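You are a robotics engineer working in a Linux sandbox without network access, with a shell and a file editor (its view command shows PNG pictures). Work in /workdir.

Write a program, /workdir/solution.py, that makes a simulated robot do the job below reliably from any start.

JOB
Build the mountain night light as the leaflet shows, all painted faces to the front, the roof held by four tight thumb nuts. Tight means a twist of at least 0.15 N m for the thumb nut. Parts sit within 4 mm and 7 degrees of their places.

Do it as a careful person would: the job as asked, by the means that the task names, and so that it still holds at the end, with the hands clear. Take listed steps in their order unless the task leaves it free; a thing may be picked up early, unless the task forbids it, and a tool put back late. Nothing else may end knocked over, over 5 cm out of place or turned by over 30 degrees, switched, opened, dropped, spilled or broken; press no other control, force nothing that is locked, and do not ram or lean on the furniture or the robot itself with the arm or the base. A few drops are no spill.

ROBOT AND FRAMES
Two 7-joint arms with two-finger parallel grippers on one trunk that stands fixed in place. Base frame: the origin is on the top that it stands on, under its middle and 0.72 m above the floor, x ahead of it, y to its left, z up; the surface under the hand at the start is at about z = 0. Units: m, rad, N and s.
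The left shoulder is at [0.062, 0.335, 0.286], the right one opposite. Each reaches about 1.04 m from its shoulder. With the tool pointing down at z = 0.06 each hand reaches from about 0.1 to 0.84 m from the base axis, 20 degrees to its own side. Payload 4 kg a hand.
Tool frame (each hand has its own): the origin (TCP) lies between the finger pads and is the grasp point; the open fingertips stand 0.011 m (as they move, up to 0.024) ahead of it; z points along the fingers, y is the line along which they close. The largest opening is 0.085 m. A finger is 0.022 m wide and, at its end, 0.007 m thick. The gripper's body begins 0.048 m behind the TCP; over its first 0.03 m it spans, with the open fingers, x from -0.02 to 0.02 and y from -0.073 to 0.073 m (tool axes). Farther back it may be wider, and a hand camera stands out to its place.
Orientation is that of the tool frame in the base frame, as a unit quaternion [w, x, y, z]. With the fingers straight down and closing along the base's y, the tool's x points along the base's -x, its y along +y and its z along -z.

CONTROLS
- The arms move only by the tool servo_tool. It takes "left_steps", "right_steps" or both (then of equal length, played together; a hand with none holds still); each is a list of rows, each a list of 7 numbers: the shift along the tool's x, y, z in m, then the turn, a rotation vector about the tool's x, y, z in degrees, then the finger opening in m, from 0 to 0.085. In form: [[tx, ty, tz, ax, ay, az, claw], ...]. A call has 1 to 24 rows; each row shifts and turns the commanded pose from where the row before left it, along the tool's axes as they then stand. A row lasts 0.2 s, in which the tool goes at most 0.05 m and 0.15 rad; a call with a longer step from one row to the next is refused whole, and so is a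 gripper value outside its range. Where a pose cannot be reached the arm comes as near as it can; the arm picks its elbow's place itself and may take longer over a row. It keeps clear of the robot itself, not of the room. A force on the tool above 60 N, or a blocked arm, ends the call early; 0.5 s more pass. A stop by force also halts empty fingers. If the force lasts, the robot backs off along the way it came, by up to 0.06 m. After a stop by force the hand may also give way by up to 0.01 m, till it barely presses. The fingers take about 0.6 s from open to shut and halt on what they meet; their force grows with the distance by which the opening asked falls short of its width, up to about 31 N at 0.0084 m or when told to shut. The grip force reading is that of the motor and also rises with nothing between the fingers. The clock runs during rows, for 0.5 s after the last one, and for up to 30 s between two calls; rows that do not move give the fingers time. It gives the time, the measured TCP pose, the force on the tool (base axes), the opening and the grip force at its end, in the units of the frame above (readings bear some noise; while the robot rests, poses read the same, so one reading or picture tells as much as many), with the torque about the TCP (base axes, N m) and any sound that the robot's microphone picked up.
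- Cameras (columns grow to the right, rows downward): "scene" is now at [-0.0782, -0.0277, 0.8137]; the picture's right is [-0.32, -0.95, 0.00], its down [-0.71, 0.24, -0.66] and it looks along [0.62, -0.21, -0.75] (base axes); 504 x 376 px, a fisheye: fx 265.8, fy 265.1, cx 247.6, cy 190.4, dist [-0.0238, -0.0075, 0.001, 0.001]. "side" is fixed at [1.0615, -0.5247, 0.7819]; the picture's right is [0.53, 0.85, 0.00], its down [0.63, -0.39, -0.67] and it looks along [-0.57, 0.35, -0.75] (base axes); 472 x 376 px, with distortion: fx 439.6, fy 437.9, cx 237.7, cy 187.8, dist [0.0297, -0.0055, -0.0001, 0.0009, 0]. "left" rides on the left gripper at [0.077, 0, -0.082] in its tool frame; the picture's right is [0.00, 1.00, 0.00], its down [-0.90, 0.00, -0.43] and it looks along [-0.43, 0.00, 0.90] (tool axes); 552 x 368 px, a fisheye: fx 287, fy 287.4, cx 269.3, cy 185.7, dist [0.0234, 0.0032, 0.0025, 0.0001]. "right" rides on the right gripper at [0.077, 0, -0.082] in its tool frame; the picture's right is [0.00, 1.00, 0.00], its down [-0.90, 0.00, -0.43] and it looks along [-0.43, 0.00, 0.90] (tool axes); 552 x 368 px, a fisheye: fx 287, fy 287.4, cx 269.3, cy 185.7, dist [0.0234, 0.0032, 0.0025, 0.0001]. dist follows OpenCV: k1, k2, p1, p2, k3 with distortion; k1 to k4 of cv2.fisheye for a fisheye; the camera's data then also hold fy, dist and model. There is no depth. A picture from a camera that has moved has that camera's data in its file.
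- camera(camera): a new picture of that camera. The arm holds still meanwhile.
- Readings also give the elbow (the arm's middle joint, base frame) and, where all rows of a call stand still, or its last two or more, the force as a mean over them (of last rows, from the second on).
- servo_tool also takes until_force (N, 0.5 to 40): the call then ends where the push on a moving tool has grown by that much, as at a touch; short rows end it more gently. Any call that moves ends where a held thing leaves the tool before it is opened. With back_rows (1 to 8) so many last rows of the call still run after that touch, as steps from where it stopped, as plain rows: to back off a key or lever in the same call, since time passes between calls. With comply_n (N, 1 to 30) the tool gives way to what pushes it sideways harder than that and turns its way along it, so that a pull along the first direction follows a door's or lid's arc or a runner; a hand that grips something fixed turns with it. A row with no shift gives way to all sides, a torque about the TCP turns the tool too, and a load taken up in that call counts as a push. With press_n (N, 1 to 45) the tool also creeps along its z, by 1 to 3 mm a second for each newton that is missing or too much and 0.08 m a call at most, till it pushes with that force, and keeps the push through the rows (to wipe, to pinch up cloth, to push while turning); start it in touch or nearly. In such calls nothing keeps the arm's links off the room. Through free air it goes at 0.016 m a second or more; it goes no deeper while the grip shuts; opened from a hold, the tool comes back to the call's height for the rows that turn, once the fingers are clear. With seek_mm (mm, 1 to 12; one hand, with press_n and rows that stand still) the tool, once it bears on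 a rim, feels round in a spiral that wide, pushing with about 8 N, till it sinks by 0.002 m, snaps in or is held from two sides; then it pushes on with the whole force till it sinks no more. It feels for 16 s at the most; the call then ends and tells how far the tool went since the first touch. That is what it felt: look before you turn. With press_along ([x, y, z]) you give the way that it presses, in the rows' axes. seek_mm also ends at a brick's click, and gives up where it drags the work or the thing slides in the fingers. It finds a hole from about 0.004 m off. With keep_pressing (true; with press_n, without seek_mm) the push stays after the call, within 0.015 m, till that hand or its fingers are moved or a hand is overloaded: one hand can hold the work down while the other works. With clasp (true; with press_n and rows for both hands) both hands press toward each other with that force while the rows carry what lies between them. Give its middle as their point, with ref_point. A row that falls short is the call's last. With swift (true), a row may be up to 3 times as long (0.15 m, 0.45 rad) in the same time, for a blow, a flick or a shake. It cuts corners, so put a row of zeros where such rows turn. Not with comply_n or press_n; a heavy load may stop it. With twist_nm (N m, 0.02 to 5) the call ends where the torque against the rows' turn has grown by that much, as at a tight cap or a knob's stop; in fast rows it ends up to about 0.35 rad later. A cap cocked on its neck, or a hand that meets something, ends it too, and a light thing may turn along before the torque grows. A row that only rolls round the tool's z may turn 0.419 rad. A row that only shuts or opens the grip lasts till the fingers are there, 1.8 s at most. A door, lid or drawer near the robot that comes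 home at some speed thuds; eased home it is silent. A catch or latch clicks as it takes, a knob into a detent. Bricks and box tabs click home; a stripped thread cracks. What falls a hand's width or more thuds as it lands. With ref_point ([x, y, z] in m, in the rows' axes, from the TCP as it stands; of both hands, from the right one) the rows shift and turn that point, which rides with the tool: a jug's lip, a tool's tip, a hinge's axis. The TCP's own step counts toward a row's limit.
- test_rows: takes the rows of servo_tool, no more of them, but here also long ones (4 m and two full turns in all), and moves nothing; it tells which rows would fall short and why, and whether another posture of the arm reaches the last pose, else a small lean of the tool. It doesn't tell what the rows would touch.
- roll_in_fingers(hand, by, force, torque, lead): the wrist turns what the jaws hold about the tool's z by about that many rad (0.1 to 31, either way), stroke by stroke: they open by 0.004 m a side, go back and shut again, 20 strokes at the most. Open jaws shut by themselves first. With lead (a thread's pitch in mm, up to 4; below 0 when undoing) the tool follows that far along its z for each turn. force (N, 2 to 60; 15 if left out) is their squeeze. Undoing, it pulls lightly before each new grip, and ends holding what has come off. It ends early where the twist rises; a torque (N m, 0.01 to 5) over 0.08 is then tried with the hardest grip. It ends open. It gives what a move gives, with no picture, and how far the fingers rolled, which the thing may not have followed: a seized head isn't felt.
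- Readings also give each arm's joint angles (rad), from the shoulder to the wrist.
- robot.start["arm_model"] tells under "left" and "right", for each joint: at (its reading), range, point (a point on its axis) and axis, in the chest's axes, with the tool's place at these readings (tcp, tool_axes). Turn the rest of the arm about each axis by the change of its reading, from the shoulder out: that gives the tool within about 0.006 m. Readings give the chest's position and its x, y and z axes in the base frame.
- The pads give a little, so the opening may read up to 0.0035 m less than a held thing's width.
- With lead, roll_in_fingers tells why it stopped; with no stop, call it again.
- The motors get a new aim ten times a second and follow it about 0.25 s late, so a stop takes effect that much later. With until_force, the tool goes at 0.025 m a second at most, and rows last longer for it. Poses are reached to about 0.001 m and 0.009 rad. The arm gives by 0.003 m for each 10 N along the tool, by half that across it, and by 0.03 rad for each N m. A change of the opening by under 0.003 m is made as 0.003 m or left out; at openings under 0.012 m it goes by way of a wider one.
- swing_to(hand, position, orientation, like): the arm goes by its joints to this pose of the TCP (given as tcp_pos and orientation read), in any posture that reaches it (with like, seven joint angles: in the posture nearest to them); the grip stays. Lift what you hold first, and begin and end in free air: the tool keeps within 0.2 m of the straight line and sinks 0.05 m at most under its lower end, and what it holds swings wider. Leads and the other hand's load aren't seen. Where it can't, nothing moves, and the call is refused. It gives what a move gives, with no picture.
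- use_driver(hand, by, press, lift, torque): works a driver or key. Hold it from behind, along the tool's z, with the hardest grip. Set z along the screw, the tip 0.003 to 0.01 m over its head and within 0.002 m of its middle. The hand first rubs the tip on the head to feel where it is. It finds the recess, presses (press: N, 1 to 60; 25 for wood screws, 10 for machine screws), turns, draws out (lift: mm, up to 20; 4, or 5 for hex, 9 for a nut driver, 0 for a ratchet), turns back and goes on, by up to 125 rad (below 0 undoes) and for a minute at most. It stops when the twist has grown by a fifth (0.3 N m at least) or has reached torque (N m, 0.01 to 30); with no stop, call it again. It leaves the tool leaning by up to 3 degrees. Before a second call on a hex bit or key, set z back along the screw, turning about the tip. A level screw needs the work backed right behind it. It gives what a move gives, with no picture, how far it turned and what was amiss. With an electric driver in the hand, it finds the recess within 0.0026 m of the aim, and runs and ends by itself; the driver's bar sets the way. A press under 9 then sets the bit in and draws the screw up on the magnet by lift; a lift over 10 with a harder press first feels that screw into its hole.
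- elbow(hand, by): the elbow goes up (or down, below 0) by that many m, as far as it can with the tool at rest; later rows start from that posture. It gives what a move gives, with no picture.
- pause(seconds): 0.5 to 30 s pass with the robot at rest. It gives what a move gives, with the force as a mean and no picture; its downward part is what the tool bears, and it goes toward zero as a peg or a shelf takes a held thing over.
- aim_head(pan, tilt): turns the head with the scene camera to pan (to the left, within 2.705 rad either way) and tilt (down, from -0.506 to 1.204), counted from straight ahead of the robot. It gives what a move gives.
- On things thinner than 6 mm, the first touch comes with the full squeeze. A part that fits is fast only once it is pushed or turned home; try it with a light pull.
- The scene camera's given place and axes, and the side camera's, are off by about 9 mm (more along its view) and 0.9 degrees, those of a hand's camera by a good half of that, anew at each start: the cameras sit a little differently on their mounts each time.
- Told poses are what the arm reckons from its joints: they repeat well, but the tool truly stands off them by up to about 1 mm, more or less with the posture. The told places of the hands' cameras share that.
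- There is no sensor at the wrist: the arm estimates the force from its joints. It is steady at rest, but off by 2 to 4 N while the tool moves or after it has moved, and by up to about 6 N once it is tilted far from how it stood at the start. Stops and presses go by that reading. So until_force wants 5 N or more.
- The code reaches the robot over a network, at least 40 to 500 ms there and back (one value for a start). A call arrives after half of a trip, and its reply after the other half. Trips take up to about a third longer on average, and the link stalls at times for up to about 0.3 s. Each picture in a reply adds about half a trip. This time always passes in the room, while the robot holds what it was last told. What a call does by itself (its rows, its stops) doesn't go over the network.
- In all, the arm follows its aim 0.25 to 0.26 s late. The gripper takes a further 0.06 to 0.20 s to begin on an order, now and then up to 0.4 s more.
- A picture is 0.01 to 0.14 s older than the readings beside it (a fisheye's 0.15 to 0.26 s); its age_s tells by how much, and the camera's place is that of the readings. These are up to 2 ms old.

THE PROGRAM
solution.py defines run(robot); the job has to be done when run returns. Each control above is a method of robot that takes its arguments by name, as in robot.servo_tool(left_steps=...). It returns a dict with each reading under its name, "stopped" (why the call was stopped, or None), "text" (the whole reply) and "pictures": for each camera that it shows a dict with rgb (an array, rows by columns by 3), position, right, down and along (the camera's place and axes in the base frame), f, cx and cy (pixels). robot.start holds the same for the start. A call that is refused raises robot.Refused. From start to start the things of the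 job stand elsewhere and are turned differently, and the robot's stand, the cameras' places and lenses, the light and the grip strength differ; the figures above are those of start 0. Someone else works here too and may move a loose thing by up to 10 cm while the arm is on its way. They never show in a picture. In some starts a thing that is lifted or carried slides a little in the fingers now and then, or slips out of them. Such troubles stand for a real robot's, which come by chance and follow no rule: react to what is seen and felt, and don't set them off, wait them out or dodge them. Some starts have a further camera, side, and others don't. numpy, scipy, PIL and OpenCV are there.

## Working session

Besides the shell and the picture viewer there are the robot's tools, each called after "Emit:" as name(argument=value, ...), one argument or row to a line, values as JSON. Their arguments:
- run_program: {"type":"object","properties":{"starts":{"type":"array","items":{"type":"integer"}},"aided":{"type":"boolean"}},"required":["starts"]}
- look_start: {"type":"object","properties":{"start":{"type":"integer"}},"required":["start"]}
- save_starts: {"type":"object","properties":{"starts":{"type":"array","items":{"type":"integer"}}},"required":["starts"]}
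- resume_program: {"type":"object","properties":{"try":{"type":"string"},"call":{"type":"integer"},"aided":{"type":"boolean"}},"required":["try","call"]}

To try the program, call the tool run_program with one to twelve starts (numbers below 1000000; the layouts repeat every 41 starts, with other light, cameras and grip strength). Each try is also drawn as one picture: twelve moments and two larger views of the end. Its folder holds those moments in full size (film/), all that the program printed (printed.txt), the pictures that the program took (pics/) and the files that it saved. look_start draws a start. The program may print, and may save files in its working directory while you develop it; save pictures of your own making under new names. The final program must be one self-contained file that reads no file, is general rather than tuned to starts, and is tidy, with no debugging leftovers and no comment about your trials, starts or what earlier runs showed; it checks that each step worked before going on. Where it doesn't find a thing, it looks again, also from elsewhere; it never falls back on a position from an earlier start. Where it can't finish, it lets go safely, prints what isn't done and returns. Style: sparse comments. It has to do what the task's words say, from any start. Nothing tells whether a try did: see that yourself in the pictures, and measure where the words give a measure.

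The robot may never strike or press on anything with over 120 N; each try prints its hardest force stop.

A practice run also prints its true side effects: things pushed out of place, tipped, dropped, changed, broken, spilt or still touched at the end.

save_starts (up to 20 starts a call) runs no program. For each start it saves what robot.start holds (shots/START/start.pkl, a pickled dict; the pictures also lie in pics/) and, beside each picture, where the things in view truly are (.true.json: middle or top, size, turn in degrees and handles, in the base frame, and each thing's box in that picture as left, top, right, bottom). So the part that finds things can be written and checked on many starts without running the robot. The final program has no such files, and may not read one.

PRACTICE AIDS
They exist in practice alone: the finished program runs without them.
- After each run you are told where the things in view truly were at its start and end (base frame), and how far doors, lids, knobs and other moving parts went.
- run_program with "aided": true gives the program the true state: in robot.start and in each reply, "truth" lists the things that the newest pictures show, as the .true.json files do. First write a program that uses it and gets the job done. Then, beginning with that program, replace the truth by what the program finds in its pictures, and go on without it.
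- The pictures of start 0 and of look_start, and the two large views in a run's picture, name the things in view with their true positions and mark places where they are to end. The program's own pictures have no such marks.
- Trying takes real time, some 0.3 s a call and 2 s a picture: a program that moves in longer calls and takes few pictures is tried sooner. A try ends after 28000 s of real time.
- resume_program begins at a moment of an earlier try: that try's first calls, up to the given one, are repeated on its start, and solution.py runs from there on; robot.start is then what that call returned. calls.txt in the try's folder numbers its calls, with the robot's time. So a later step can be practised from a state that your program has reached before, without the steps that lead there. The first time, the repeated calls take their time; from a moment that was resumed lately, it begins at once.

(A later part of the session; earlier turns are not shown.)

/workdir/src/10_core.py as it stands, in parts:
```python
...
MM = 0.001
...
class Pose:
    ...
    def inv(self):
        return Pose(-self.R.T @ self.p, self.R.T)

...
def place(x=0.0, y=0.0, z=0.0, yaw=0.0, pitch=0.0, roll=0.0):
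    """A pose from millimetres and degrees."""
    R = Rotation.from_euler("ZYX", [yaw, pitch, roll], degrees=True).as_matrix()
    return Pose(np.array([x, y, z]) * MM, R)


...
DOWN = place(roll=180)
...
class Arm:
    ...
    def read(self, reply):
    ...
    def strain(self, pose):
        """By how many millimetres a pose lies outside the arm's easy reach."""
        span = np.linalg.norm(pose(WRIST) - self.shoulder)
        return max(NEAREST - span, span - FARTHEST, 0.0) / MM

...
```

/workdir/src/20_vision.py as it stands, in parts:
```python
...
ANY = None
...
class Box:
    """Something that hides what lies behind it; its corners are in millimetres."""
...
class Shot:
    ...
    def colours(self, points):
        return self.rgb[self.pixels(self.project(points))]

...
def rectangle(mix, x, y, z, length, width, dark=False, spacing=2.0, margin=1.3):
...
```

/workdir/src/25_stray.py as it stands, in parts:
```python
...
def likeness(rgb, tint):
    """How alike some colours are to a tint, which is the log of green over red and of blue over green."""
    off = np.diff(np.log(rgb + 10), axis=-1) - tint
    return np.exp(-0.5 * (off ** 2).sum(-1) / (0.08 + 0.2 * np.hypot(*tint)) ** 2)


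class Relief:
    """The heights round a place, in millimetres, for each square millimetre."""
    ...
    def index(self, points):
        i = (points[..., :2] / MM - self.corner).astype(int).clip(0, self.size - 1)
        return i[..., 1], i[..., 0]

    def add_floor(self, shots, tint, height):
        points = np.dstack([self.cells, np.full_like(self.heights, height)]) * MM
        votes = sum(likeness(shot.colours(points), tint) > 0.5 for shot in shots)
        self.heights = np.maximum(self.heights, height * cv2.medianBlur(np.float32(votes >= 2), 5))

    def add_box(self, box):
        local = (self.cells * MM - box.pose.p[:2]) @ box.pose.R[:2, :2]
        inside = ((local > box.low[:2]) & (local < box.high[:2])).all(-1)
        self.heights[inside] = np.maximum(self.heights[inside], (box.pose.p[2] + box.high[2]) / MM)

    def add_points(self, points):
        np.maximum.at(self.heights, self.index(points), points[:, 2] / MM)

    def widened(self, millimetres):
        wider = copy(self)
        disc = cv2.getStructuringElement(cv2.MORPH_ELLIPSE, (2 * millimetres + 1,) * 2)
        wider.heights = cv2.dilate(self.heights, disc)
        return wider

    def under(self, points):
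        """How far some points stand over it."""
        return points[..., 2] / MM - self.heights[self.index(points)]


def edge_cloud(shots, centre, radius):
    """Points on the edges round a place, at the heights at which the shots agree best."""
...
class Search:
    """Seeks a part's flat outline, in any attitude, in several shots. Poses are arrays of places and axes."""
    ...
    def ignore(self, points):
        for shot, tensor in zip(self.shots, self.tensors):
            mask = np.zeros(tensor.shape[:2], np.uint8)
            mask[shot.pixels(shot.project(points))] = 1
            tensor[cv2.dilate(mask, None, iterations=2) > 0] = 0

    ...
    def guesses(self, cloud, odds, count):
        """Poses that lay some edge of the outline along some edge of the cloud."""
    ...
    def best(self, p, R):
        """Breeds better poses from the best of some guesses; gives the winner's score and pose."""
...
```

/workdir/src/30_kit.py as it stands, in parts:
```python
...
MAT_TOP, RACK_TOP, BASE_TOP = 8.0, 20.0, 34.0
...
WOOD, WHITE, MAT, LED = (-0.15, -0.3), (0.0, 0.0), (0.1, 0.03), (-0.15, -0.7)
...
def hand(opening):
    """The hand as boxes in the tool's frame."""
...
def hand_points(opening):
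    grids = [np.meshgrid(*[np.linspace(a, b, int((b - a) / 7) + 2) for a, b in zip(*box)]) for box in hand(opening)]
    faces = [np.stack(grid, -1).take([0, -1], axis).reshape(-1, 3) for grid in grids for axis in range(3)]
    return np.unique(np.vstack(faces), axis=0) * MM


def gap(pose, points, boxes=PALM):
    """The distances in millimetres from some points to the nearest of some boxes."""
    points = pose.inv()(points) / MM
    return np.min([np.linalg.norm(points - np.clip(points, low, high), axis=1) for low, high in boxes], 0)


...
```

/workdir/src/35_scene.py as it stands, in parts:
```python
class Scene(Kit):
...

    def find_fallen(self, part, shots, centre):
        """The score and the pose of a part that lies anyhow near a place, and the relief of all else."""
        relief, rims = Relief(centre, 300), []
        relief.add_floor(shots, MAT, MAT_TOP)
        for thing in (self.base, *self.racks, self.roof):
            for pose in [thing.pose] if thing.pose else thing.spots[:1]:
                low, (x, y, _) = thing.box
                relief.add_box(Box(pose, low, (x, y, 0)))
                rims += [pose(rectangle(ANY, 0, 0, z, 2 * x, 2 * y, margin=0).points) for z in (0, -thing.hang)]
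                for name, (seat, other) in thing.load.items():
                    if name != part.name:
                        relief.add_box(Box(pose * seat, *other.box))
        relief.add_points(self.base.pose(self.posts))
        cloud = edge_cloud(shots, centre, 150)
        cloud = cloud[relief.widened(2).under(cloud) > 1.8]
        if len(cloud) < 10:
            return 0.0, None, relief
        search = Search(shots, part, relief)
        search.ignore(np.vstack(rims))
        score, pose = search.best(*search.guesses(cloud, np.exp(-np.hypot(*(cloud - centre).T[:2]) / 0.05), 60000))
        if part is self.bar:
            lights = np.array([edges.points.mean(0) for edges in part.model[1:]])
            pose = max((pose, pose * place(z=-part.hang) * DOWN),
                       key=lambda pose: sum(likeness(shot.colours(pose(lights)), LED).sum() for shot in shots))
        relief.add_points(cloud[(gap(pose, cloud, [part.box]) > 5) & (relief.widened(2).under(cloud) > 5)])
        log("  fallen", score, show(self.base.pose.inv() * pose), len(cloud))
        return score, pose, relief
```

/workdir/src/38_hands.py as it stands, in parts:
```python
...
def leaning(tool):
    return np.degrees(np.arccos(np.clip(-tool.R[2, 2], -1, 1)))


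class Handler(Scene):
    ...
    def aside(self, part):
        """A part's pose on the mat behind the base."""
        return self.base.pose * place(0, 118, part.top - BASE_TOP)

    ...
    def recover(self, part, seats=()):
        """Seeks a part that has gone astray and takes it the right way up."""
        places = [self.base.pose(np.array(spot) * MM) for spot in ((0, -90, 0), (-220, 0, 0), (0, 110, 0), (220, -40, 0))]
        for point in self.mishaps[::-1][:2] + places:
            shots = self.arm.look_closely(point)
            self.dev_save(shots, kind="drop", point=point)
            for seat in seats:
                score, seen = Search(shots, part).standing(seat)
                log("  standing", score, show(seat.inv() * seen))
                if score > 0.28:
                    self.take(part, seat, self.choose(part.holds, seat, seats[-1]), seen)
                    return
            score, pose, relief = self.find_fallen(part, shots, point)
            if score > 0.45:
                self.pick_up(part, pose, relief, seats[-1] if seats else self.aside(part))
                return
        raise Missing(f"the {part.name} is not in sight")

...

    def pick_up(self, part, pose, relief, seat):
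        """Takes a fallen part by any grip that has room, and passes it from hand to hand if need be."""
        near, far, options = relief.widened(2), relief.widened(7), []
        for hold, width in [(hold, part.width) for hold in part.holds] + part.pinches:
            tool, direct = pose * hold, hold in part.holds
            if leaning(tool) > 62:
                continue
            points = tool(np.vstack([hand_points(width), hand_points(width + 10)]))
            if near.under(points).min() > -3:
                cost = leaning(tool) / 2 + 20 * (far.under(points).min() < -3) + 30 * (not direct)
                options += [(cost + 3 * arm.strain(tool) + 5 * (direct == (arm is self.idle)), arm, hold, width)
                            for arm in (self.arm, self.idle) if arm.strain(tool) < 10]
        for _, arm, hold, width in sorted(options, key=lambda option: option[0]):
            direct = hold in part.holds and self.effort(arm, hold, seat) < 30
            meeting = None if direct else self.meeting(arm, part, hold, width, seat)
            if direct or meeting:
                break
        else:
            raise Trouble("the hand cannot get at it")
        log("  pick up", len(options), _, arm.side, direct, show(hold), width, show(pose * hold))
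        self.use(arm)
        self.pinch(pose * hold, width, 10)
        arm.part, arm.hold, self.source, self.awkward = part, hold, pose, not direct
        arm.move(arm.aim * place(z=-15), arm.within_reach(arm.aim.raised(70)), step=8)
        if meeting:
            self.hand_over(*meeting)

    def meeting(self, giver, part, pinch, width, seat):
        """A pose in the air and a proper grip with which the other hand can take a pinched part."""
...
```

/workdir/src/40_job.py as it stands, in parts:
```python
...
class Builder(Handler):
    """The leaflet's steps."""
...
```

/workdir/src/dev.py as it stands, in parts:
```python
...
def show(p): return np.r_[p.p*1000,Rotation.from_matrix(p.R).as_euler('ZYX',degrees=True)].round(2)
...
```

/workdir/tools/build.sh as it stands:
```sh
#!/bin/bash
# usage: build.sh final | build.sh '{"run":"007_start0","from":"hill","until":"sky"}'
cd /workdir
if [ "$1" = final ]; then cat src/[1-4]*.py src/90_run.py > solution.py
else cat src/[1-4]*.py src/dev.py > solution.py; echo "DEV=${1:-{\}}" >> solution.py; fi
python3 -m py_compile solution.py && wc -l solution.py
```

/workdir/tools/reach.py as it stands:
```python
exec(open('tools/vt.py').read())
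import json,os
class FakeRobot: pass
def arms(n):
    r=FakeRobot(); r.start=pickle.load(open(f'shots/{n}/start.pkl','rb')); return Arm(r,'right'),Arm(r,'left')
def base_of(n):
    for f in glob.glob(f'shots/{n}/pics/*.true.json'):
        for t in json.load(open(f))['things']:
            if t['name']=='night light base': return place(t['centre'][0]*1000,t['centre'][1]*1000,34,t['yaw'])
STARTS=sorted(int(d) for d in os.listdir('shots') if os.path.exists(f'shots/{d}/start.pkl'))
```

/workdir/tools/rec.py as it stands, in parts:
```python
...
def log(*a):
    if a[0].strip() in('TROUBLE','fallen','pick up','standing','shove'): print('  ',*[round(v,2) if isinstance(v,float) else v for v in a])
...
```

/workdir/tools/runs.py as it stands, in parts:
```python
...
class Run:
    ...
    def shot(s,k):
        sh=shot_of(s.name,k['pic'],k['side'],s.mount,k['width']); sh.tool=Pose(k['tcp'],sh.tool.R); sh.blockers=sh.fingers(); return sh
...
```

```bash
cd /workdir && cat src/40_job.py src/90_run.py src/dev.py; cat tools/rec.py tools/lg.sh
```

```text
STROKE = 240.0
LIGHTLY, FIRMLY = 11, 36


class Builder(Handler):
    """The leaflet's steps."""

    def __init__(self, robot):
        super().__init__(robot)
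        self.worker = None

    def prepare(self):
        self.idle.park()
        self.find_base()
        for arm in (self.arm, self.idle):
            if not arm.mount:
                self.use(arm)
                self.place_camera()
        corners = [self.base.pose * place(x, y) * grip() for x in (-260, 300) for y in (-130, 110)]
        self.worker = min((self.arm, self.idle), key=lambda arm: sum(map(arm.strain, corners)))
        self.use(self.worker)
        shots = self.look_round(0)
        for thing in self.loose:
            self.search(thing, shots)
        self.arm.raise_elbow()

    def fill(self, key, seat, part):
        self.base.load[key] = seat, part
        self.base.model = base_model(self.base.load)

    def set_sheet(self, sheet):
        rack, slot = sheet.rack, sheet.slot
        if "screen" in sheet.name:
            slot = min((slot, slot * place(yaw=180)), key=lambda s: abs(self.arm.turn_to(self.base.pose * s * DOWN)[1]))
        if not self.arm.holding:
            self.locate(rack, place(45, np.clip(sheet.stall.p[1] / MM, -70, 70)))
            seats = rack.pose * sheet.stall, self.base.pose * slot
            if self.mishaps:
                self.recover(sheet, seats)
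                self.inspect()
            else:
                self.take(sheet, seats[0], self.choose(sheet.holds, *seats))
        self.insert(slot, TAB)
        self.let_go()
        del rack.load[sheet.name]
        self.fill(sheet.name, slot, sheet)

    def locate_upright(self, part, *view):
        """Finds the bar or a pillar, and first stands it up if it lies."""
        try:
            self.locate(part, *view, turns=1 + len(self.mishaps) // 3)
        except Missing:
            self.recover(part)
            self.stand_aside()
            self.use(self.worker)
            self.locate(part, *view, turns=1)

    def bar_is_home(self, seat):
        home = self.base.pose * seat
        fit = Fit([self.arm.look_at(home * place(40), 250)], self.bar.model, home, (1, 1, 5, 0, 5, 0.5))
        log("  bar", show(home.inv() * fit.pose), fit.share)
        return fit.share > 0.6 and apart(home, fit.pose)[0] < 4

    def tip_bar_in(self):
        """Strokes the top of the bar forward, which frees it if it is wedged in the pocket's mouth."""
        arm = self.arm
        over, near, past, low = (self.base.pose * place(0, y, z, roll=-6) for y, z in ((53, 45), (53, 28), (44, 19), (44, 10)))
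        hold = self.choose([grip(yaw=90), grip(yaw=-90)], near)
        arm.claw = 0.0
        arm.travel(over * hold)
        for pose in (near, past, low):
            arm.feel(pose * hold, 8)
            log("  tip", show(self.base.pose.inv() * arm.pose * hold.inv()), arm.force)
        arm.move(over * hold, step=10)

    def set_bar(self):
        """The bar goes in leaning back, clear of the mountain, and rights itself when it is let go."""
        bar, arm = self.bar, self.arm
        x, y, _, _ = SLOTS[bar.name]
        slot, seat = place(x, y - 7.4, -0.5, roll=-16) * place(0, 7.5, bar.hang), place(x, y, bar.hang - TAB)
        if not arm.holding:
            self.locate_upright(bar, place(20))
            self.take(bar, bar.pose, self.choose(bar.holds[:2], bar.pose, self.base.pose * slot))
        self.insert(slot, 4.4, 0.3)
        arm.move(Pose(self.base.pose.R @ [0, 0.8 * MM, 0]) * arm.aim)
        arm.jaws(arm.width + 4)
        arm.move(arm.aim * place(z=-16), step=3)
        arm.move(arm.aim * place(z=-70), step=20)
        for _ in range(3):
            if self.bar_is_home(seat):
                return self.fill(bar.name, seat, bar)
            self.tip_bar_in()
        raise Trouble("it did not drop into its pocket")

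    def set_pillar(self, rod):
        pillar, arm, seat = self.pillar, self.arm, place(*rod, PILLAR_TOP)
        if not arm.holding:
            self.locate_upright(pillar, Pose(), 190)
            poses = pillar.pose, pillar.pose.raised(30), self.base.pose * seat.raised(35)
            self.take(pillar, pillar.pose, self.choose(pillar.holds, *poses))
        self.insert(seat, ROD_TOP, ROD_TOP - 6)
        low = (self.base.pose * seat * arm.hold).raised(23)
        if all(arm.feel(arm.aim.at_height(low.p[2]), force, step=5) for force in (8, 12)) and self.height_over(low) > 8:
            self.stand_aside()
            raise Trouble("it does not slide down its rod")
        self.let_go()
        pillar.pose = None
        self.fill(rod, seat, pillar)

    def set_roof(self):
        roof, arm, seat = self.roof, self.arm, place(z=ROOF_TOP)
        if not arm.holding:
            self.watch_base(lambda: arm.look_at(self.base.pose * place(60), 290))
            self.locate(roof, place(60))
            poses = roof.pose, roof.pose.raised(150), self.base.pose * seat.raised(20)
            self.take(roof, roof.pose, self.choose(roof.holds, *poses))
        self.insert(seat, ROD_TOP - PILLAR_TOP)
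        self.let_go()
        self.base.model, self.base.load = roof_model(ROOF_TOP), {}
        walls = [(x, y, ROOF_TOP - z) for x in range(-90, 91, 10) for y in range(-70, 71, 10) for z in (0, 30, 60)]
        self.posts = np.vstack([self.posts, np.array(walls) * MM])

    def rod_seat(self, rod):
        """The pose of a nut that is screwed down, with the heading at which the wrist begins a stroke."""
        seat = place(*rod, NUT_TOP)
        return seat * place(yaw=self.arm.slack(self.base.pose * seat) + STROKE / 2)

    def watch_roof(self):
        self.watch_base(lambda: self.arm.look_at(self.base.pose * place(40), 400))

    def set_nut(self, rod):
        nut, arm = self.nut, self.arm
        if not arm.holding:
            self.watch_roof()
            self.locate(nut)
            self.take(nut, nut.pose, self.choose(nut.holds, nut.pose, nut.pose.raised(30), avoid=nut.spots))
            heading = place(yaw=arm.hold.yaw)
            self.source, arm.hold = self.source * heading, heading.inv() * arm.hold
        self.insert(self.rod_seat(rod), ROD_TOP - ROOF_TOP, 6.2)
        self.let_go()
        nut.pose = None
        self.base.load[rod] = place(*rod, NUT_TOP), nut

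    def stroke(self, top):
        """Spins a nut with the shut fingertips pressed on it, and tells how far over `top` it then stands."""
        arm = self.arm
        arm.send(arm.rows_to(top.at_height(arm.aim.p[2])) + arm.rows_still(0, 3) + arm.rows_round(STROKE), press_n=LIGHTLY)
        height, astray = self.height_over(top), np.hypot(*(arm.pose.p - top.p)[:2]) / MM
        log("  stroke", (arm.pose.p - top.p) / MM, arm.force, arm.twist)
        arm.ease_off(top, LIGHTLY, -STROKE)
        if not -3 < height < 9 or astray > 8:
            raise Trouble("the fingers missed the nut")
        return height

    def screw_down(self, rod):
        if self.mishaps:
            self.watch_roof()
        top, heights = self.base.pose * self.rod_seat(rod) * grip(), [np.inf] * 2
        self.arm.claw = 0.0
        self.arm.travel(top.raised(12), top.p[2] / MM + 12)
        for _ in range(18):
            heights.append(self.stroke(top))
            if heights[-1] < 1.5 and heights[-3] - heights[-1] < 0.7:
                return
        raise Trouble("the nut does not run down its rod")

    def share_nut(self, rod):
        """The arm that tightens a nut, its pose on the base, and the pose in which the other holds the roof down."""
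        base, nut, options = self.base.pose, place(*rod, NUT_TOP), []
        for (arm, helper), y, yaw in product(permutations((self.arm, self.idle)), (-25, 25), range(0, 360, 15)):
            press = place(-62 * np.sign(rod[0]), y, ROOF_TOP) * grip(0, 4, 30, yaw)
            wrist, other = (base * nut * grip())(WRIST), (base * press)(WRIST)
            between = cdist(np.linspace(arm.shoulder, wrist)[:, :2], np.linspace(helper.shoulder, other)[:, :2]).min()
            cost = (max(np.linalg.norm(wrist - arm.shoulder), 0.65) / MM + 5 * helper.strain((base * press).raised(40))
                    + abs(helper.turn_to(base * press)[1]) / 10 - min(between / MM, 230) / 2)
            for heading in (25, 70, -20, -65):
                top = nut * grip(yaw=arm.slack(base * nut) + heading)
                room = min(gap(top * place(yaw=turn), press(hand_points(0)[::3])).min() for turn in (0, 25, 50))
                options.append((cost - 2 * min(room, 40), arm, top, press))
        return min(options, key=lambda option: option[0])[1:]

    def twist(self, top, presses=(0,) * 10):
        """Small turns, any press kept on the nut's middle; gives the mean torque, as read and as the wrist lags."""
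        arm, torques, unloaded = self.arm, [], self.arm.force
        for press in presses:
            shift = 0.5 * (top.p - arm.pose.p) + 0.3 * MM * (arm.force - unloaded)
            goal = Pose(shift * [1, 1, 0] * bool(press)) * arm.aim * place(yaw=5)
            arm.send(arm.rows_to(goal, turn=2), **({"press_n": press} if press else {}))
            torques.append((arm.twist, wrap(arm.pose.yaw - arm.aim.yaw) / 1.5))
        log("  twist", presses[-1], (arm.pose.p - top.p) / MM, arm.force, arm.squeeze, np.mean(torques[1:], 0), np.max(torques, 0))
        return np.mean(torques[1:])

    def tighten(self, rod):
        """Turns a nut with the hardest grip till the pads slip over its ribs, while the other hand holds the work.

        The torque peaks at each rib, by half above its mean. A weak grip is helped out with a firm press from above.
        """
        if self.mishaps:
            self.screw_down(rod)
        arm, top, press = self.share_nut(rod)
        self.use(arm)
        self.watch_roof()
        helper, top, press = self.idle, self.base.pose * top, self.base.pose * press
        arm.claw, helper.claw = 32 * MM, 0.0
        arm.travel(top.raised(8))
        arm.raise_elbow()
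        helper.travel(press.raised(8), 330)
        helper.send(helper.rows_still(0, 10), press_n=LIGHTLY, press_along=(-press.R[2]).tolist(), keep_pressing=True)
        log("  held", helper.side, (helper.pose.p - press.p) / MM, helper.force)
        arm.move(top.raised(-9), step=4)
        free = self.twist(top)
        arm.move(top.raised(-9))
        arm.jaws(0)
        torque, weak = self.twist(top) - free, arm.squeeze < 30
        log("  tight?", torque, arm.width)
        arm.jaws(32)
        arm.move(top.raised(4))
        if weak and not self.mishaps:
            arm.jaws(0)
            self.twist(top, [LIGHTLY, 2 * LIGHTLY] + [FIRMLY] * 6)
            arm.ease_off(top, FIRMLY)
        helper.ease_off(press, LIGHTLY)
        helper.park()
        if torque < 0.1:
            raise Trouble("the nut does not come tight")

    def steps(self):
        sheets = [(sheet.name, self.set_sheet, sheet) for sheet in self.sheets]
        yield "survey", self.prepare
        yield from sheets[:7]
        yield "light bar", self.set_bar
        yield from sheets[7:]
        for number, rod in enumerate(RODS, 1):
            yield f"pillar {number}", self.set_pillar, rod
        yield "roof", self.set_roof
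        for number, rod in enumerate(RODS, 1):
            yield f"nut {number}", self.set_nut, rod
            yield f"screwing down nut {number}", self.screw_down, rod
        for number, rod in enumerate(RODS, 1):
            yield f"tightening nut {number}", self.tighten, rod

    def back_off(self):
        """Draws both hands out of the work."""
        with suppress(Trouble):
            if not self.arm.holding and self.arm.width > self.arm.claw / MM + 2:
                self.arm.jaws(self.arm.width + 8)
            self.idle.park()
        with suppress(Trouble):
            if self.awkward and self.arm.holding:
                self.put_down(self.source)
            self.awkward = False
            self.arm.move(self.arm.within_reach(self.arm.aim.raised(30)), step=10)
        self.arm.raise_elbow()

    def attempt(self, step, *details):
        """Does a step, and goes at it again after a mishap."""
        self.mishaps = []
        while True:
            try:
                if not self.arm.holding:
                    if self.arm.reversed:
                        self.arm.park()
                    self.use(self.worker)
                return step(*details)
            except Trouble as trouble:
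                log("TROUBLE", trouble)
                self.mishaps.append(self.arm.pose.p)
                self.back_off()
                if len(self.mishaps) > (2 if isinstance(trouble, Missing) else 7):
                    raise

    def finish(self):
        """Puts down what is still held and takes both hands clear."""
        with suppress(Trouble):
            if self.arm.holding:
                self.put_down(self.source)
        for arm in (self.idle, self.arm):
            with suppress(Trouble):
                arm.park()


def run(robot):
    builder = Builder(robot)
    steps = list(builder.steps())
    try:
        while steps:
            builder.attempt(*steps[0][1:])
            steps.pop(0)
    except (Trouble, robot.Refused) as trouble:
        print(f"Stopped at the {steps[0][0]}: {trouble}. Not done: {', '.join(step[0] for step in steps)}.")
    builder.finish()


# ---- development hooks ----
import pickle, json, time, os, traceback
np.set_printoptions(suppress=True, precision=2, linewidth=170)
def show(p): return np.r_[p.p*1000,Rotation.from_matrix(p.R).as_euler('ZYX',degrees=True)].round(2)
SPY=None
LOGF=None
def log(*a):
    global LOGF
    LOGF=LOGF or open('log.txt','w')
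    print(f"[{SPY.n} {SPY.t:.0f}s]" if SPY else "", *[round(float(v),2) if isinstance(v,(float,np.floating)) else v for v in a], file=LOGF, flush=True)
class Spy:
    def __init__(s,robot,n=0):
        s.truths=[]; s.r=robot; s.side='right'; s.n=n; s.t=robot.start['t']; s.start=robot.start; s.Refused=robot.Refused; s.trace=open('trace.txt','w')
    def __getattr__(s,name):
        f=getattr(s.r,name)
        def call(**k):
            r=f(**k); s.n+=1; s.t=r.get('t',s.t)
            if name=='roll_in_fingers': s.last_stop=r.get('stopped')
            o={a:(len(b) if a.endswith('steps') else b) for a,b in k.items()}
            side='left' if 'left_steps' in k or k.get('hand')=='left' else 'right' if 'right_steps' in k or k.get('hand')=='right' else getattr(s,'side','right')
            s.side=side
            notes=[l for l in r['text'].split('\n') if not l.startswith(('left_','right_','chest','head pan','t:'))]
            print(s.n,s.t,name,o,*[r.get(side+'_'+q) for q in ('tcp_pos','wrist_force','torque','gripper_width','grasp_force','joint angles')],r.get('stopped'),notes if name!='camera' else '',file=s.trace,flush=True)
            if name=='camera': s.truths.append(r.get('truth'))
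            if s.t>DEV.get('cap',2300): raise RuntimeError('dev time cap')
            if r.get('truth') and name=='camera': print('    truth',[(t['name'],t['centre'],t['yaw'],t['tilt']) for t in r['truth']],file=s.trace,flush=True)
            return r
        return call
PK=lambda p: p and (p.p,p.R)
UP=lambda p: p and Pose(*p)
def all_things(b): return {t.name:t for t in (b.base,*b.loose,*b.sheets)}
def state_of(b):
    return dict(things={k:(PK(t.pose),[PK(p) for p in t.spots],{q:(PK(s),o.name) for q,(s,o) in t.load.items()}) for k,t in all_things(b).items()},roofed=len(b.posts)>600,posts=b.posts,
        arms=[dict(side=a.side,mount=PK(a.mount),aim=PK(a.aim),claw=a.claw,holding=a.holding,hold=PK(a.hold),part=a.part and a.part.name) for a in (b.arm,b.idle)],
        worker=b.worker and b.worker.side,source=PK(b.source),mishaps=b.mishaps,n=SPY and SPY.n)
def dump_state(b,name): pickle.dump(state_of(b),open(f'state_{name.replace(" ","_")}.pkl','wb'))
def set_state(b,d):
    T=all_things(b)
    for k,(p,spots,load) in d['things'].items(): T[k].pose,T[k].spots,T[k].load=UP(p),[UP(x) for x in spots],{q:(UP(s),T[o]) for q,(s,o) in load.items()}
    b.base.model=roof_model(ROOF_TOP) if d['roofed'] else base_model(b.base.load); b.posts=d['posts']; b.source=UP(d['source']); b.mishaps=d['mishaps']
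    if b.arm.side!=d['arms'][0]['side']: b.arm,b.idle=b.idle,b.arm
    for a,x in zip((b.arm,b.idle),d['arms']):
        a.mount,a.aim,a.hold,a.claw,a.holding,a.part=UP(x['mount']),UP(x['aim']),UP(x['hold']),x['claw'],x['holding'],T.get(x['part'])
        if a.side==d['worker']: b.worker=a
    return d['n']
def load_state(b,path): return set_state(b,pickle.load(open(path,'rb')))
STEP=None
def dev_save(b,shots,tools=None,kind='insp',**more):
    pack=lambda s,t: dict(rgb=s.rgb.astype(np.uint8),told=PK(s.told),eye=PK(s.eye),tool=PK(s.tool),focal=s.focal,centre=s.centre,dist=s.dist,opening=s.opening,carrier=PK(t))
    pickle.dump(dict(step=STEP,shots=[pack(s,t) for s,t in zip(shots,tools or [None]*99)],truth=SPY.truths[-len(shots):],state=state_of(b),**more),open(f'{kind}_{SPY.n:04d}.pkl','wb'))
def dev_taken(b):
    if DEV.get('inspect') and b.arm.part in b.sheets: b.inspect()
    if STEP in DEV.get('drop',()) and not b.mishaps:
        drop_now(b,np.random.default_rng(int(b.arm.pose.p[0]*1e6))); raise Trouble('dropped on purpose')
def drop_now(b,rng):
    arm=b.arm; rows=arm.rows_to(arm.within_reach(arm.aim.raised(150)),30); k=rng.integers(0,3)
    for r in rows[k:]: r[6]=(b.arm.part.width+6)*MM
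    arm.claw=rows[-1][6]; arm.holding=None; arm.send(rows); arm.heed(); log('dropped at row',k)
def bar_probe(b):
    seat=place(0,40.5,14); b.bar_is_home(seat); b.tip_bar_in(); b.bar_is_home(seat)
_back=Builder.back_off
def back_off(b): _back(b); dump_state(b,f'{STEP}+{len(b.mishaps)}'); log('== ',f'{STEP}+{len(b.mishaps)}')
Builder.back_off=back_off
Builder.dev_save=dev_save; Builder.dev_taken=dev_taken
def run(robot):
    global SPY,STEP
    t0=time.time(); cfg=DEV
    SPY=Spy(robot); b=Builder(SPY); skip=cfg.get('from')
    if skip: SPY.n=load_state(b,f"/workdir/runs/{cfg['run']}/state_{skip.replace(' ','_')}.pkl")
    kept=b.mishaps if skip and '+' in skip else []; skip=skip and skip.split('+')[0]
    def again(step,*a):
        b.mishaps+=kept; kept.clear(); return step(*a)
    try:
        SPY.side=b.arm.side; STEP=skip
        if cfg.get('alone'): return globals()[cfg['alone']](b)
        for name,*step in b.steps():
            if skip and name!=skip: continue
            skip=None; STEP=name
            if cfg.get('only') and name!=cfg.get('until') and not name.startswith(tuple(cfg['only'])): continue
            if name==cfg.get('until'): dump_state(b,name); log('STOP before',name); break
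            dump_state(b,name); log('==',name)
            if name in cfg.get('swap',{}): step=[lambda: globals()[cfg['swap'][name]](b)]
            b.attempt(again,*step)
            if b.mishaps: print(name,len(b.mishaps),'mishaps;',end=' ')
        else: print('ALL DONE'); b.finish()
    except Trouble as e: log('GAVE UP',e); print('GAVE UP',STEP,e); b.finish()
    except Exception: log(traceback.format_exc()); print(STEP,traceback.format_exc()[-200:])
    log('real',time.time()-t0)
"""offline recovery planning on run-016 drops: python3 tools/rec.py 0/86 ..."""
import sys; ARGS=sys.argv[1:]; sys.argv=sys.argv[:1]
exec(open('tools/fake.py').read())
src=open('tools/runs.py').read(); exec(src[src.index('def drop'):])
def log(*a):
    if a[0].strip() in('TROUBLE','fallen','pick up','standing','shove'): print('  ',*[round(v,2) if isinstance(v,float) else v for v in a])
_ff=Builder.find_fallen
def ff(b,part,shots,point):
    f=f'/tmp/ff_{CASE.replace("/","_")}.pkl'
    if os.path.exists(f) and not os.environ.get('FRESH'): return pickle.load(open(f,'rb'))
    r=_ff(b,part,shots,point); pickle.dump(r,open(f,'wb')); return r
Builder.find_fallen=ff
for CASE in ARGS:
    n,c=map(int,CASE.split('/')); d=drop(f'runs/016_start{n}/drop_{c:04d}.pkl'); r=Fake(n)
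    candidates=lambda *a,**k:[(1,r.B)]; calibrate=lambda *a:(Pose(),r.B,0); b=Builder(r); b.attempt(b.prepare); r.notes={}; r.step='rec'; t0=r.t
    T={t.name:t for t in (b.base,*b.loose,*b.sheets)}
    for k in ('base','panel rack','figure rack'):
        p,load=d['things'][k]
        if p: T[k].pose=Pose(*p)
        T[k].load={q:((T[q].slot if k=='base' else T[q].stall),T[q]) for q in load if q in T and T[q] in b.sheets}
    part=T[d['step'].rstrip(' 1')]; b.mishaps=[d['source'].p]; seen=[]
    def lc(arm,point):
        if seen: raise Trouble('looks elsewhere')
        seen.append(1); return d['shots']
    Arm.look_closely=lc; print(CASE,part.name,flush=True); t=time.time()
    try:
        if part in b.sheets: b.recover(part,(part.rack.pose*part.stall,b.base.pose*part.slot)); b.inspect(); b.insert(part.slot,TAB)
        else: b.recover(part); b.stand_aside()
    except Trouble as e: print('   TROUBLE',e)
    print('  ',b.arm.side,round(r.t-t0),'s',round(time.time()-t),'cpu',{k:v[0] if k!='SHORT' else len(v) for k,v in r.notes.items()},flush=True)
#!/bin/bash
# lg.sh run "step" : compact log of one step
sed -n "/== $2\$/,/^.*== /p" /workdir/runs/$1/log.txt | grep -v "search\|File\|\^^\|~~" | sed 's/  */ /g; s/\[ /[/g; s/ \]/]/g; s/ \[\[.*//' | cut -c1-${3:-130}
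```

```bash
cd /workdir && cat tools/fake.py | head -80; ls /tmp/ff_*; sed -n '/def drop/,$p' tools/runs.py
```

```text
"""kinematics-only dry run: python3 tools/fake.py [starts]"""
exec(open('tools/reach.py').read()); exec(open('tools/kin.py').read())
def log(*a):
    if a[0]=='TROUBLE': print(*a)
LIM=np.array(M['left']['range'])
class Fake:
    class Refused(Exception): pass
    def __init__(s,n):
        s.start=pickle.load(open(f'shots/{n}/start.pkl','rb')); s.B=base_of(n); s.t=0; s.step=''; s.notes={}; s.thing=dict(left=0,right=0)
        s.q={k:np.array(s.start[k+'_joint angles']) for k in ('left','right')}; s.cmd={k:Pose(*fk(k,s.q[k])[:2]) for k in s.q}; s.w={k:.085 for k in s.q}
        for k in s.q: s.cmd[k].R=Rotation.from_matrix(s.cmd[k].R).as_matrix()
        s.start.update(s.reply())
    def note(s,k,v): s.notes[k]=max(s.notes.get(k,(-1e9,)),(round(v),s.step))
    def ik(s,k):
        q=s.q[k]
        for _ in range(12):
            t,R,J,P=fk(k,q); e=np.r_[s.cmd[k].p-t,rotvec(s.cmd[k].R@R.T)]
            if abs(e).max()<3e-4: break
            free=np.ones(7)
            for _ in range(2):
                Jf=J*free; d=Jf.T@np.linalg.solve(Jf@Jf.T+1e-4*np.eye(6),e); free=free*((q+d>=LIM[:,0])&(q+d<=LIM[:,1]))
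            q=np.clip(q+d,*LIM.T)
        s.note('jump',np.degrees(abs(q-s.q[k]).max())); s.q[k]=q
        s.note('swivel',abs(swivel(k,q))); s.note('j6',np.degrees(abs(q[5]))); s.note('-j6',-np.degrees(abs(q[5]))); s.note('-j2',-np.degrees(q[1]))
        if q[1]<0: s.notes.setdefault('flip',(k,s.step))
        return abs(e).max()>3e-3
    def reply(s,text=''):
        r=dict(t=s.t,stopped=None,text=text)
        for k in s.q:
            t,R,_,_=fk(k,s.q[k]); x,y,z,w=Rotation.from_matrix(R).as_quat()
            r.update({k+'_tcp_pos':t,k+'_orientation':[w,x,y,z],k+'_wrist_force':[0,0,0],k+'_torque':[0,0,.4*(s.w[k]==0)],k+'_grasp_force':30,k+'_joint angles':s.q[k],k+'_gripper_width':max(s.w[k],s.thing[k]*MM)})
        return r
    def servo_tool(s,**o):
        bad=False; s.t+=.7
        for k in s.q:
            rows=o.get(k+'_steps',[]); assert len(rows)<=24
            for r in rows:
                assert np.linalg.norm(r[:3])<=.05 and np.linalg.norm(r[3:6])<=(24 if r[3]==r[4]==0 else 8.59) and 0<=r[6]<=.085,r
                s.cmd[k]=s.cmd[k]*nudge([*np.array(r[:3])/MM,*r[3:6]]); s.w[k]=r[6]; bad|=s.ik(k); s.t+=.2
        if s.step==os.environ.get('STEP'): k=[k for k in s.q if k+'_steps' in o][0]; print(k,len(o[k+'_steps']),show(s.cmd[k]).round(),np.degrees(s.q[k]).round(),round(swivel(k,s.q[k])),'BAD'*int(bad))
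        if bad: s.notes.setdefault('SHORT',[]).append(s.step)
        return s.reply('out of reach' if bad else '')
    def pause(s,seconds): s.t+=seconds+.2; return s.reply()
    def swing_to(s,hand,like,**k): s.q[hand]=np.array(like); s.notes.setdefault('unflip',[]).append(s.step); return s.reply()
    def elbow(s,hand,by):
        for _ in range(100):
            q=s.q[hand]; n=np.linalg.svd(fk(hand,q)[2])[2][-1]*.04; a=abs(swivel(hand,q))
            if a<8: break
            s.q[hand]=np.clip(q+n if abs(swivel(hand,q+n))<a else q-n,*LIM.T); s.ik(hand)
        return s.reply()
class Dummy: share=1.0; expected=np.array([500])
def look(arm): arm.read(arm.robot.pause(seconds=.5)); return Dummy()
Arm.look=look
def Fit(shots,model,guess,*a,**k): d=Dummy(); d.pose=guess; return d
def fit_in_hand(part,hold,*a,**k): return hold
SPOT={'panel rack':[(-240,-6.7)],'figure rack':[(2,-127)],'light bar':[(0,115)],'pillar':[(x,-57) for x in (150,198,246,294)],'roof':[(220,57)],'nut':[(117,-102),(190,-120),(246,-120),(320,-126)]}
def search(b,t,*a): t.spots=[(b.base.pose*place(*p)).at_height(t.top*MM) for p in SPOT[t.name]]
Builder.search=search
Builder.refit=lambda *a:True
Builder.dev_save=lambda *a,**k:None
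Builder.dev_taken=lambda b: INSPECT and b.arm.part in b.sheets and b.inspect()
_grasp=Arm.grasp
def grasp(a,w,*r): a.robot.thing[a.side]=w; _grasp(a,w,*r)
Arm.grasp=grasp
def lower(b,home,rim,rest): b.arm.feel(home.raised(rest),5); return True
Builder.lower=lower
INSPECT=os.environ.get('INSPECT')
Builder.stroke=lambda b,top,f=Builder.stroke:(b.arm.move(top),f(b,top))[1]
def dry(n):
    global candidates,calibrate
    r=Fake(n); candidates=lambda *a,**k:[(1,r.B)]; calibrate=lambda *a:(Pose(),r.B,0); b=Builder(r)
    for name,step,*a in b.steps():
        r.step=name
        try:
            b.attempt(step,*a)
        except Trouble as e: r.notes['TROUBLE']=(name,str(e)); break
    print(n,round(r.B.yaw),b.arm.side,round(r.t),r.notes,flush=True)
if __name__=='__main__':
    for n in map(int,sys.argv[1:]): dry(n)
/tmp/ff_0_86.pkl
/tmp/ff_10_86.pkl
/tmp/ff_11_181.pkl
/tmp/ff_19_183.pkl
/tmp/ff_19_328.pkl
/tmp/ff_2_233.pkl
/tmp/ff_3_181.pkl
/tmp/ff_3_233.pkl
/tmp/ff_3_328.pkl
/tmp/ff_3_87.pkl
/tmp/ff_4_151.pkl
/tmp/ff_7_191.pkl
def drop(f):
    d=pickle.load(open(f,'rb')); shots=[]
    for k in d['shots']:
        R=k['told'][1]; shots.append(Shot(dict(rgb=k['rgb'],position=k['told'][0],right=R[:,0],down=R[:,1],along=R[:,2],f=k['focal'][0],fy=k['focal'][1],cx=k['centre'][0],cy=k['centre'][1],dist=k['dist']),Pose(*d['mount']),Pose(*k['tool']),k['opening']))
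    d['shots']=shots; d['source']=Pose(*d['source']); d['base']=Pose(*d['things']['base'][0])
    d['truth']=list({(t['name'],tuple(t['centre'])):t for T in d['truth'] for t in T or []}.values())
    return d
```

```bash
cd /workdir && python3 - <<'E'
import re
p='src/35_scene.py'; s=open(p).read()
old=s[s.index('    def find_fallen'):]
new='''    def survey(self, part, shots, centre):
        """The relief of all that is known to stand round a place, but for one part, and the rims of the boards."""
        relief, rims = Relief(centre, 300), []
        relief.add_floor(shots, MAT, MAT_TOP)
        relief.add_points(self.base.pose(self.posts))
        for thing in (self.base, *self.loose):
            low, (x, y, _) = thing.box
            for pose in [*filter(None, [thing.pose]), *thing.spots][:1 if thing.symmetry else 4]:
                relief.add_box(Box(pose, low, (x, y, 0)))
                if thing.symmetry:
                    rims += [pose(rectangle(ANY, 0, 0, z, 2 * x, 2 * y, margin=0).points) for z in (0, -thing.hang)]
                for name, (seat, other) in thing.load.items():
                    if name != part.name:
                        relief.add_box(Box(pose * seat, *other.box))
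        return relief, np.vstack(rims)

    def find_fallen(self, part, shots, centre):
        """The score and the pose of a part that lies anyhow near a place, the relief there, and unexplained edges."""
        relief, rims = self.survey(part, shots, centre)
        cloud = edge_cloud(shots, centre, 150)
        cloud = cloud[relief.widened(2).under(cloud) > 1.8]
        if len(cloud) < 10:
            return 0.0, None, relief, cloud
        search = Search(shots, part, relief)
        search.ignore(rims)
        score, pose = search.best(*search.guesses(cloud, np.exp(-np.hypot(*(cloud - centre).T[:2]) / 0.05), 60000))
        if part is self.bar:
            lights = np.array([edges.points.mean(0) for edges in part.model[1:]])
            pose = max((pose, pose * place(z=-part.hang) * DOWN),
                       key=lambda pose: sum(likeness(shot.colours(pose(lights)), LED).sum() for shot in shots))
        log("  fallen", score, show(self.base.pose.inv() * pose), len(cloud))
        return score, pose, relief, cloud[(gap(pose, cloud, [part.box]) > 5) & (relief.widened(2).under(cloud) > 5)]
'''
s=s.replace(old,new); open(p,'w').write(s)
p='src/38_hands.py'; s=open(p).read()
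s=s.replace('''            score, pose, relief = self.find_fallen(part, shots, point)
            if score > 0.45:
                self.pick_up(part, pose, relief, seats[-1] if seats else self.aside(part))''','''            score, pose, relief, clutter = self.find_fallen(part, shots, point)
            if score > 0.45:
                self.pick_up(part, pose, relief, clutter, seats[-1] if seats else self.aside(part))''')
s=s.replace("def pick_up(self, part, pose, relief, seat):","def pick_up(self, part, pose, relief, clutter, seat):")
s=s.replace('''                cost = leaning(tool) / 2 + 20 * (far.under(points).min() < -3) + 30 * (not direct)
''','''                cost = (leaning(tool) / 2 + 20 * (far.under(points).min() < -3) + 30 * (not direct)
                        + (gap(tool, clutter, hand(width + 10)) < 2).sum() / 2)
''')
open(p,'w').write(s)
E
rm /tmp/ff_*; tools/build.sh; (python3 tools/rec.py 0/86 3/181 19/328 > /tmp/a.txt 2>&1 &  python3 tools/rec.py 3/328 2/233 3/233 > /tmp/b.txt 2>&1; wait); sleep 5; cat /tmp/a.txt /tmp/b.txt
```

```text
1655 solution.py
0/86 cabin
     standing 0.14 [ 0.   -0.89 -0.07  0.    0.    8.5 ]
     standing 0.07 [ 0.   -0.26 -0.01  0.    0.    2.5 ]
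     fallen 0.5 [  31.72 -104.31  -15.71  -48.42  -17.69 -106.18] 1657
   TROUBLE the hand cannot get at it
   right 0 s 11 cpu {}
3/181 light bar
     fallen 0.52 [ -1.3  165.25 -25.99  -0.15   0.78 -84.73] 4295
   TROUBLE the hand cannot get at it
   left 0 s 11 cpu {}
19/328 pillar
src/38_hands.py:171: UserWarning: Gimbal lock detected. Setting third angle to zero since it is not possible to uniquely determine all angles.
  self.pick_up(part, pose, relief, clutter, seats[-1] if seats else self.aside(part))
     fallen 0.47 [287.72  48.79   1.91 -75.13  87.15 -74.15] 3102
     pick up 24 41.88 left False [-18.27   3.22 -85.   170.   -90.     0.  ] 16 [ 650.02 -109.47   52.85    0.44   -0.78  167.26]
   right 61 s 11 cpu {'jump': 15, 'swivel': 32, 'j6': 110, '-j6': -47, '-j2': 11, 'flip': 'left'}
3/328 pillar
     fallen 0.66 [  99.43 -136.9   -14.35   -7.86  -25.42   91.29] 2453
   TROUBLE the hand cannot get at it
   left 0 s 11 cpu {}
2/233 left screen
src/38_hands.py:171: UserWarning: Gimbal lock detected. Setting third angle to zero since it is not possible to uniquely determine all angles.
  self.pick_up(part, pose, relief, clutter, seats[-1] if seats else self.aside(part))
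     standing 0.11 [ 0.   -0.52 -0.02 -0.    0.    5.  ]
     standing 0.1 [ 0.    0.16 -0.    0.    0.   -1.5 ]
     fallen 0.73 [-242.76   70.05  -11.83   -1.93   -0.01   90.1 ] 2067
     pick up 24 33.55 right False [ 39.5  22.6  32.   90.  -90.    0. ] 10.5 [ 269.3  -133.25   44.71  -51.12    0.1  -179.99]
   left 78 s 12 cpu {'jump': 15, 'swivel': 37, 'j6': 103, '-j6': -17, '-j2': 12, 'flip': 'right'}
3/233 left screen
     standing 0.1 [-0.    0.21 -0.   -0.    0.   -2.  ]
     standing 0.1 [ 0.   -0.73 -0.04  0.    0.    7.  ]
     fallen 0.66 [-292.81  131.82  -10.37 -107.21   -0.09  102.72] 2056
     pick up 18 41.36 left False [ 39.5  22.6  45.   90.  -90.    0. ] 10.5 [ 155.73 -138.36   35.83 -157.11   12.72 -179.9 ]
   right 74 s 12 cpu {'jump': 11, 'swivel': 39, 'j6': 99, '-j6': -46, '-j2': 9, 'flip': 'left'}
```

```bash
cd /workdir && cat > /tmp/dbg.py <<'E'
import sys; A=sys.argv[1:]; sys.argv=sys.argv[:1]+A
src=open('tools/rec.py').read()
hook='''
_pu=Builder.pick_up
def pu(b,part,pose,relief,clutter,seat):
    near=relief.widened(2)
    for hold,width in [(h,part.width) for h in part.holds]+part.pinches:
        tool=pose*hold
        if leaning(tool)>62: continue
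        hp=np.vstack([hand_points(width),hand_points(width+10)]); u=near.under(tool(hp)); i=u.argmin()
        print(show(hold).round(),width,round(leaning(tool)),u.min().round(1),(hp[i]/MM).round(),(b.base.pose.inv()(tool(hp[i]))/MM).round(),[round(a.strain(tool)) for a in (b.arm,b.idle)],bool(b.meeting(b.idle,part,hold,width,seat)))
Builder.pick_up=pu
'''
import warnings; warnings.simplefilter('ignore')
exec(src.replace('for CASE in ARGS:',hook+'for CASE in ARGS:'))
E
python3 /tmp/dbg.py 0/86 3/181 | cut -c1-150; python3 /tmp/dbg.py 3/328 | awk 'NR%4==0' | cut -c1-150
```

```text
0/86 cabin
     standing 0.14 [ 0.   -0.89 -0.07  0.    0.    8.5 ]
     standing 0.07 [ 0.   -0.26 -0.01  0.    0.    2.5 ]
[ -0. -22.  -1. -90. -90.   0.] 24 24 -41.9 [ 37.  19. -80.] [ 73. -56.  74.] [0, 0] True
[ -0. -22.  -1.  90.  90.   0.] 24 24 -43.7 [-43. -19. -80.] [ 78. -52.  72.] [0, 0] True
[ -0. -22. -13. -90. -90.   0.] 20 24 -42.1 [ 50.  19. -80.] [ 74. -55.  74.] [0, 0] True
[ -0. -22. -13.  90.  90.   0.] 20 24 -42.0 [-50. -19. -80.] [ 73. -55.  74.] [0, 0] True
[ -6.  17. -60. 110. -90.   0.] 16 45 -129.2 [-11.  21.  -2.] [ 79. -63. -13.] [0, 0] True
[ 16.   9. -60.  30. -90.   0.] 16 35 -81.0 [-20. -37. -14.] [158. -64.  -7.] [43, 131] True
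[  6.  17. -60.  70. -90.   0.] 16 6 -101.1 [-14.  33. -12.] [ 73. -60.  15.] [0, 0] True
[ -6.  17. -72. 110. -90.   0.] 16 45 -137.1 [ 0. 26.  4.] [ 80. -62. -21.] [0, 0] True
[ 16.   9. -72.  30. -90.   0.] 16 35 -84.0 [ -6. -26.  -3.] [142. -64. -10.] [33, 131] True
[  6.  17. -72.  70. -90.   0.] 16 6 -110.1 [ 0. 26. -3.] [ 81. -62.   6.] [0, 0] True
[ -6.  17. -85. 110. -90.   0.] 16 45 -137.1 [11. 26.  4.] [ 80. -60. -21.] [0, 0] True
[ 16.   9. -85.  30. -90.   0.] 16 35 -89.2 [ -6. -26.   4.] [140. -51. -15.] [24, 131] True
[  6.  17. -85.  70. -90.   0.] 16 6 -123.3 [11. 26. 11.] [ 82. -60.  -7.] [0, 0] True
[ -6.  17. -45. 110. -90.   0.] 16 45 -32.9 [-20.  44. -21.] [ 49. -65. -17.] [0, 0] True
[ 16.   9. -45.  30. -90.   0.] 16 35 -17.3 [ 11. -20.  24.] [ 117. -105.  -29.] [54, 132] True
[  6.  17. -45.  70. -90.   0.] 16 6 -33.0 [-37.  25. -80.] [ 76. -53.  83.] [0, 0] TrueTraceback (most recent call last):
  File "/tmp/dbg.py", line 15, in <module>
    exec(src.replace('for CASE in ARGS:',hook+'for CASE in ARGS:'))
    ~~~~^^^^^^^^^^^^^^^^^^^^^^^^^^^^^^^^^^^^^^^^^^^^^^^^^^^^^^^^^^^
  File "<string>", line 37, in <module>
  File "src/38_hands.py", line 141, in inspect
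    spot = place(*self.base.pose.p[:2] / MM, self.carrying_height(), eye.rest.yaw)
                                             ~~~~~~~~~~~~~~~~~~~~^^
  File "src/38_hands.py", line 77, in carrying_height
    return BASE_TOP + ROD_TOP + HEADROOM + max(self.arm.part.hang + self.arm.hold.p[2] / MM, TIP)
                                               ^^^^^^^^^^^^^^^^^^
AttributeError: 'NoneType' object has no attribute 'hang'
Traceback (most recent call last):
  File "/tmp/dbg.py", line 15, in <module>
    exec(src.replace('for CASE in ARGS:',hook+'for CASE in ARGS:'))
    ~~~~^^^^^^^^^^^^^^^^^^^^^^^^^^^^^^^^^^^^^^^^^^^^^^^^^^^^^^^^^^^
  File "<string>", line 38, in <module>
  File "src/38_hands.py", line 135, in stand_aside
    part.pose = self.aside(part) if part.outline else self.source
                                    ^^^^^^^^^^^^
AttributeError: 'NoneType' object has no attribute 'outline'
```

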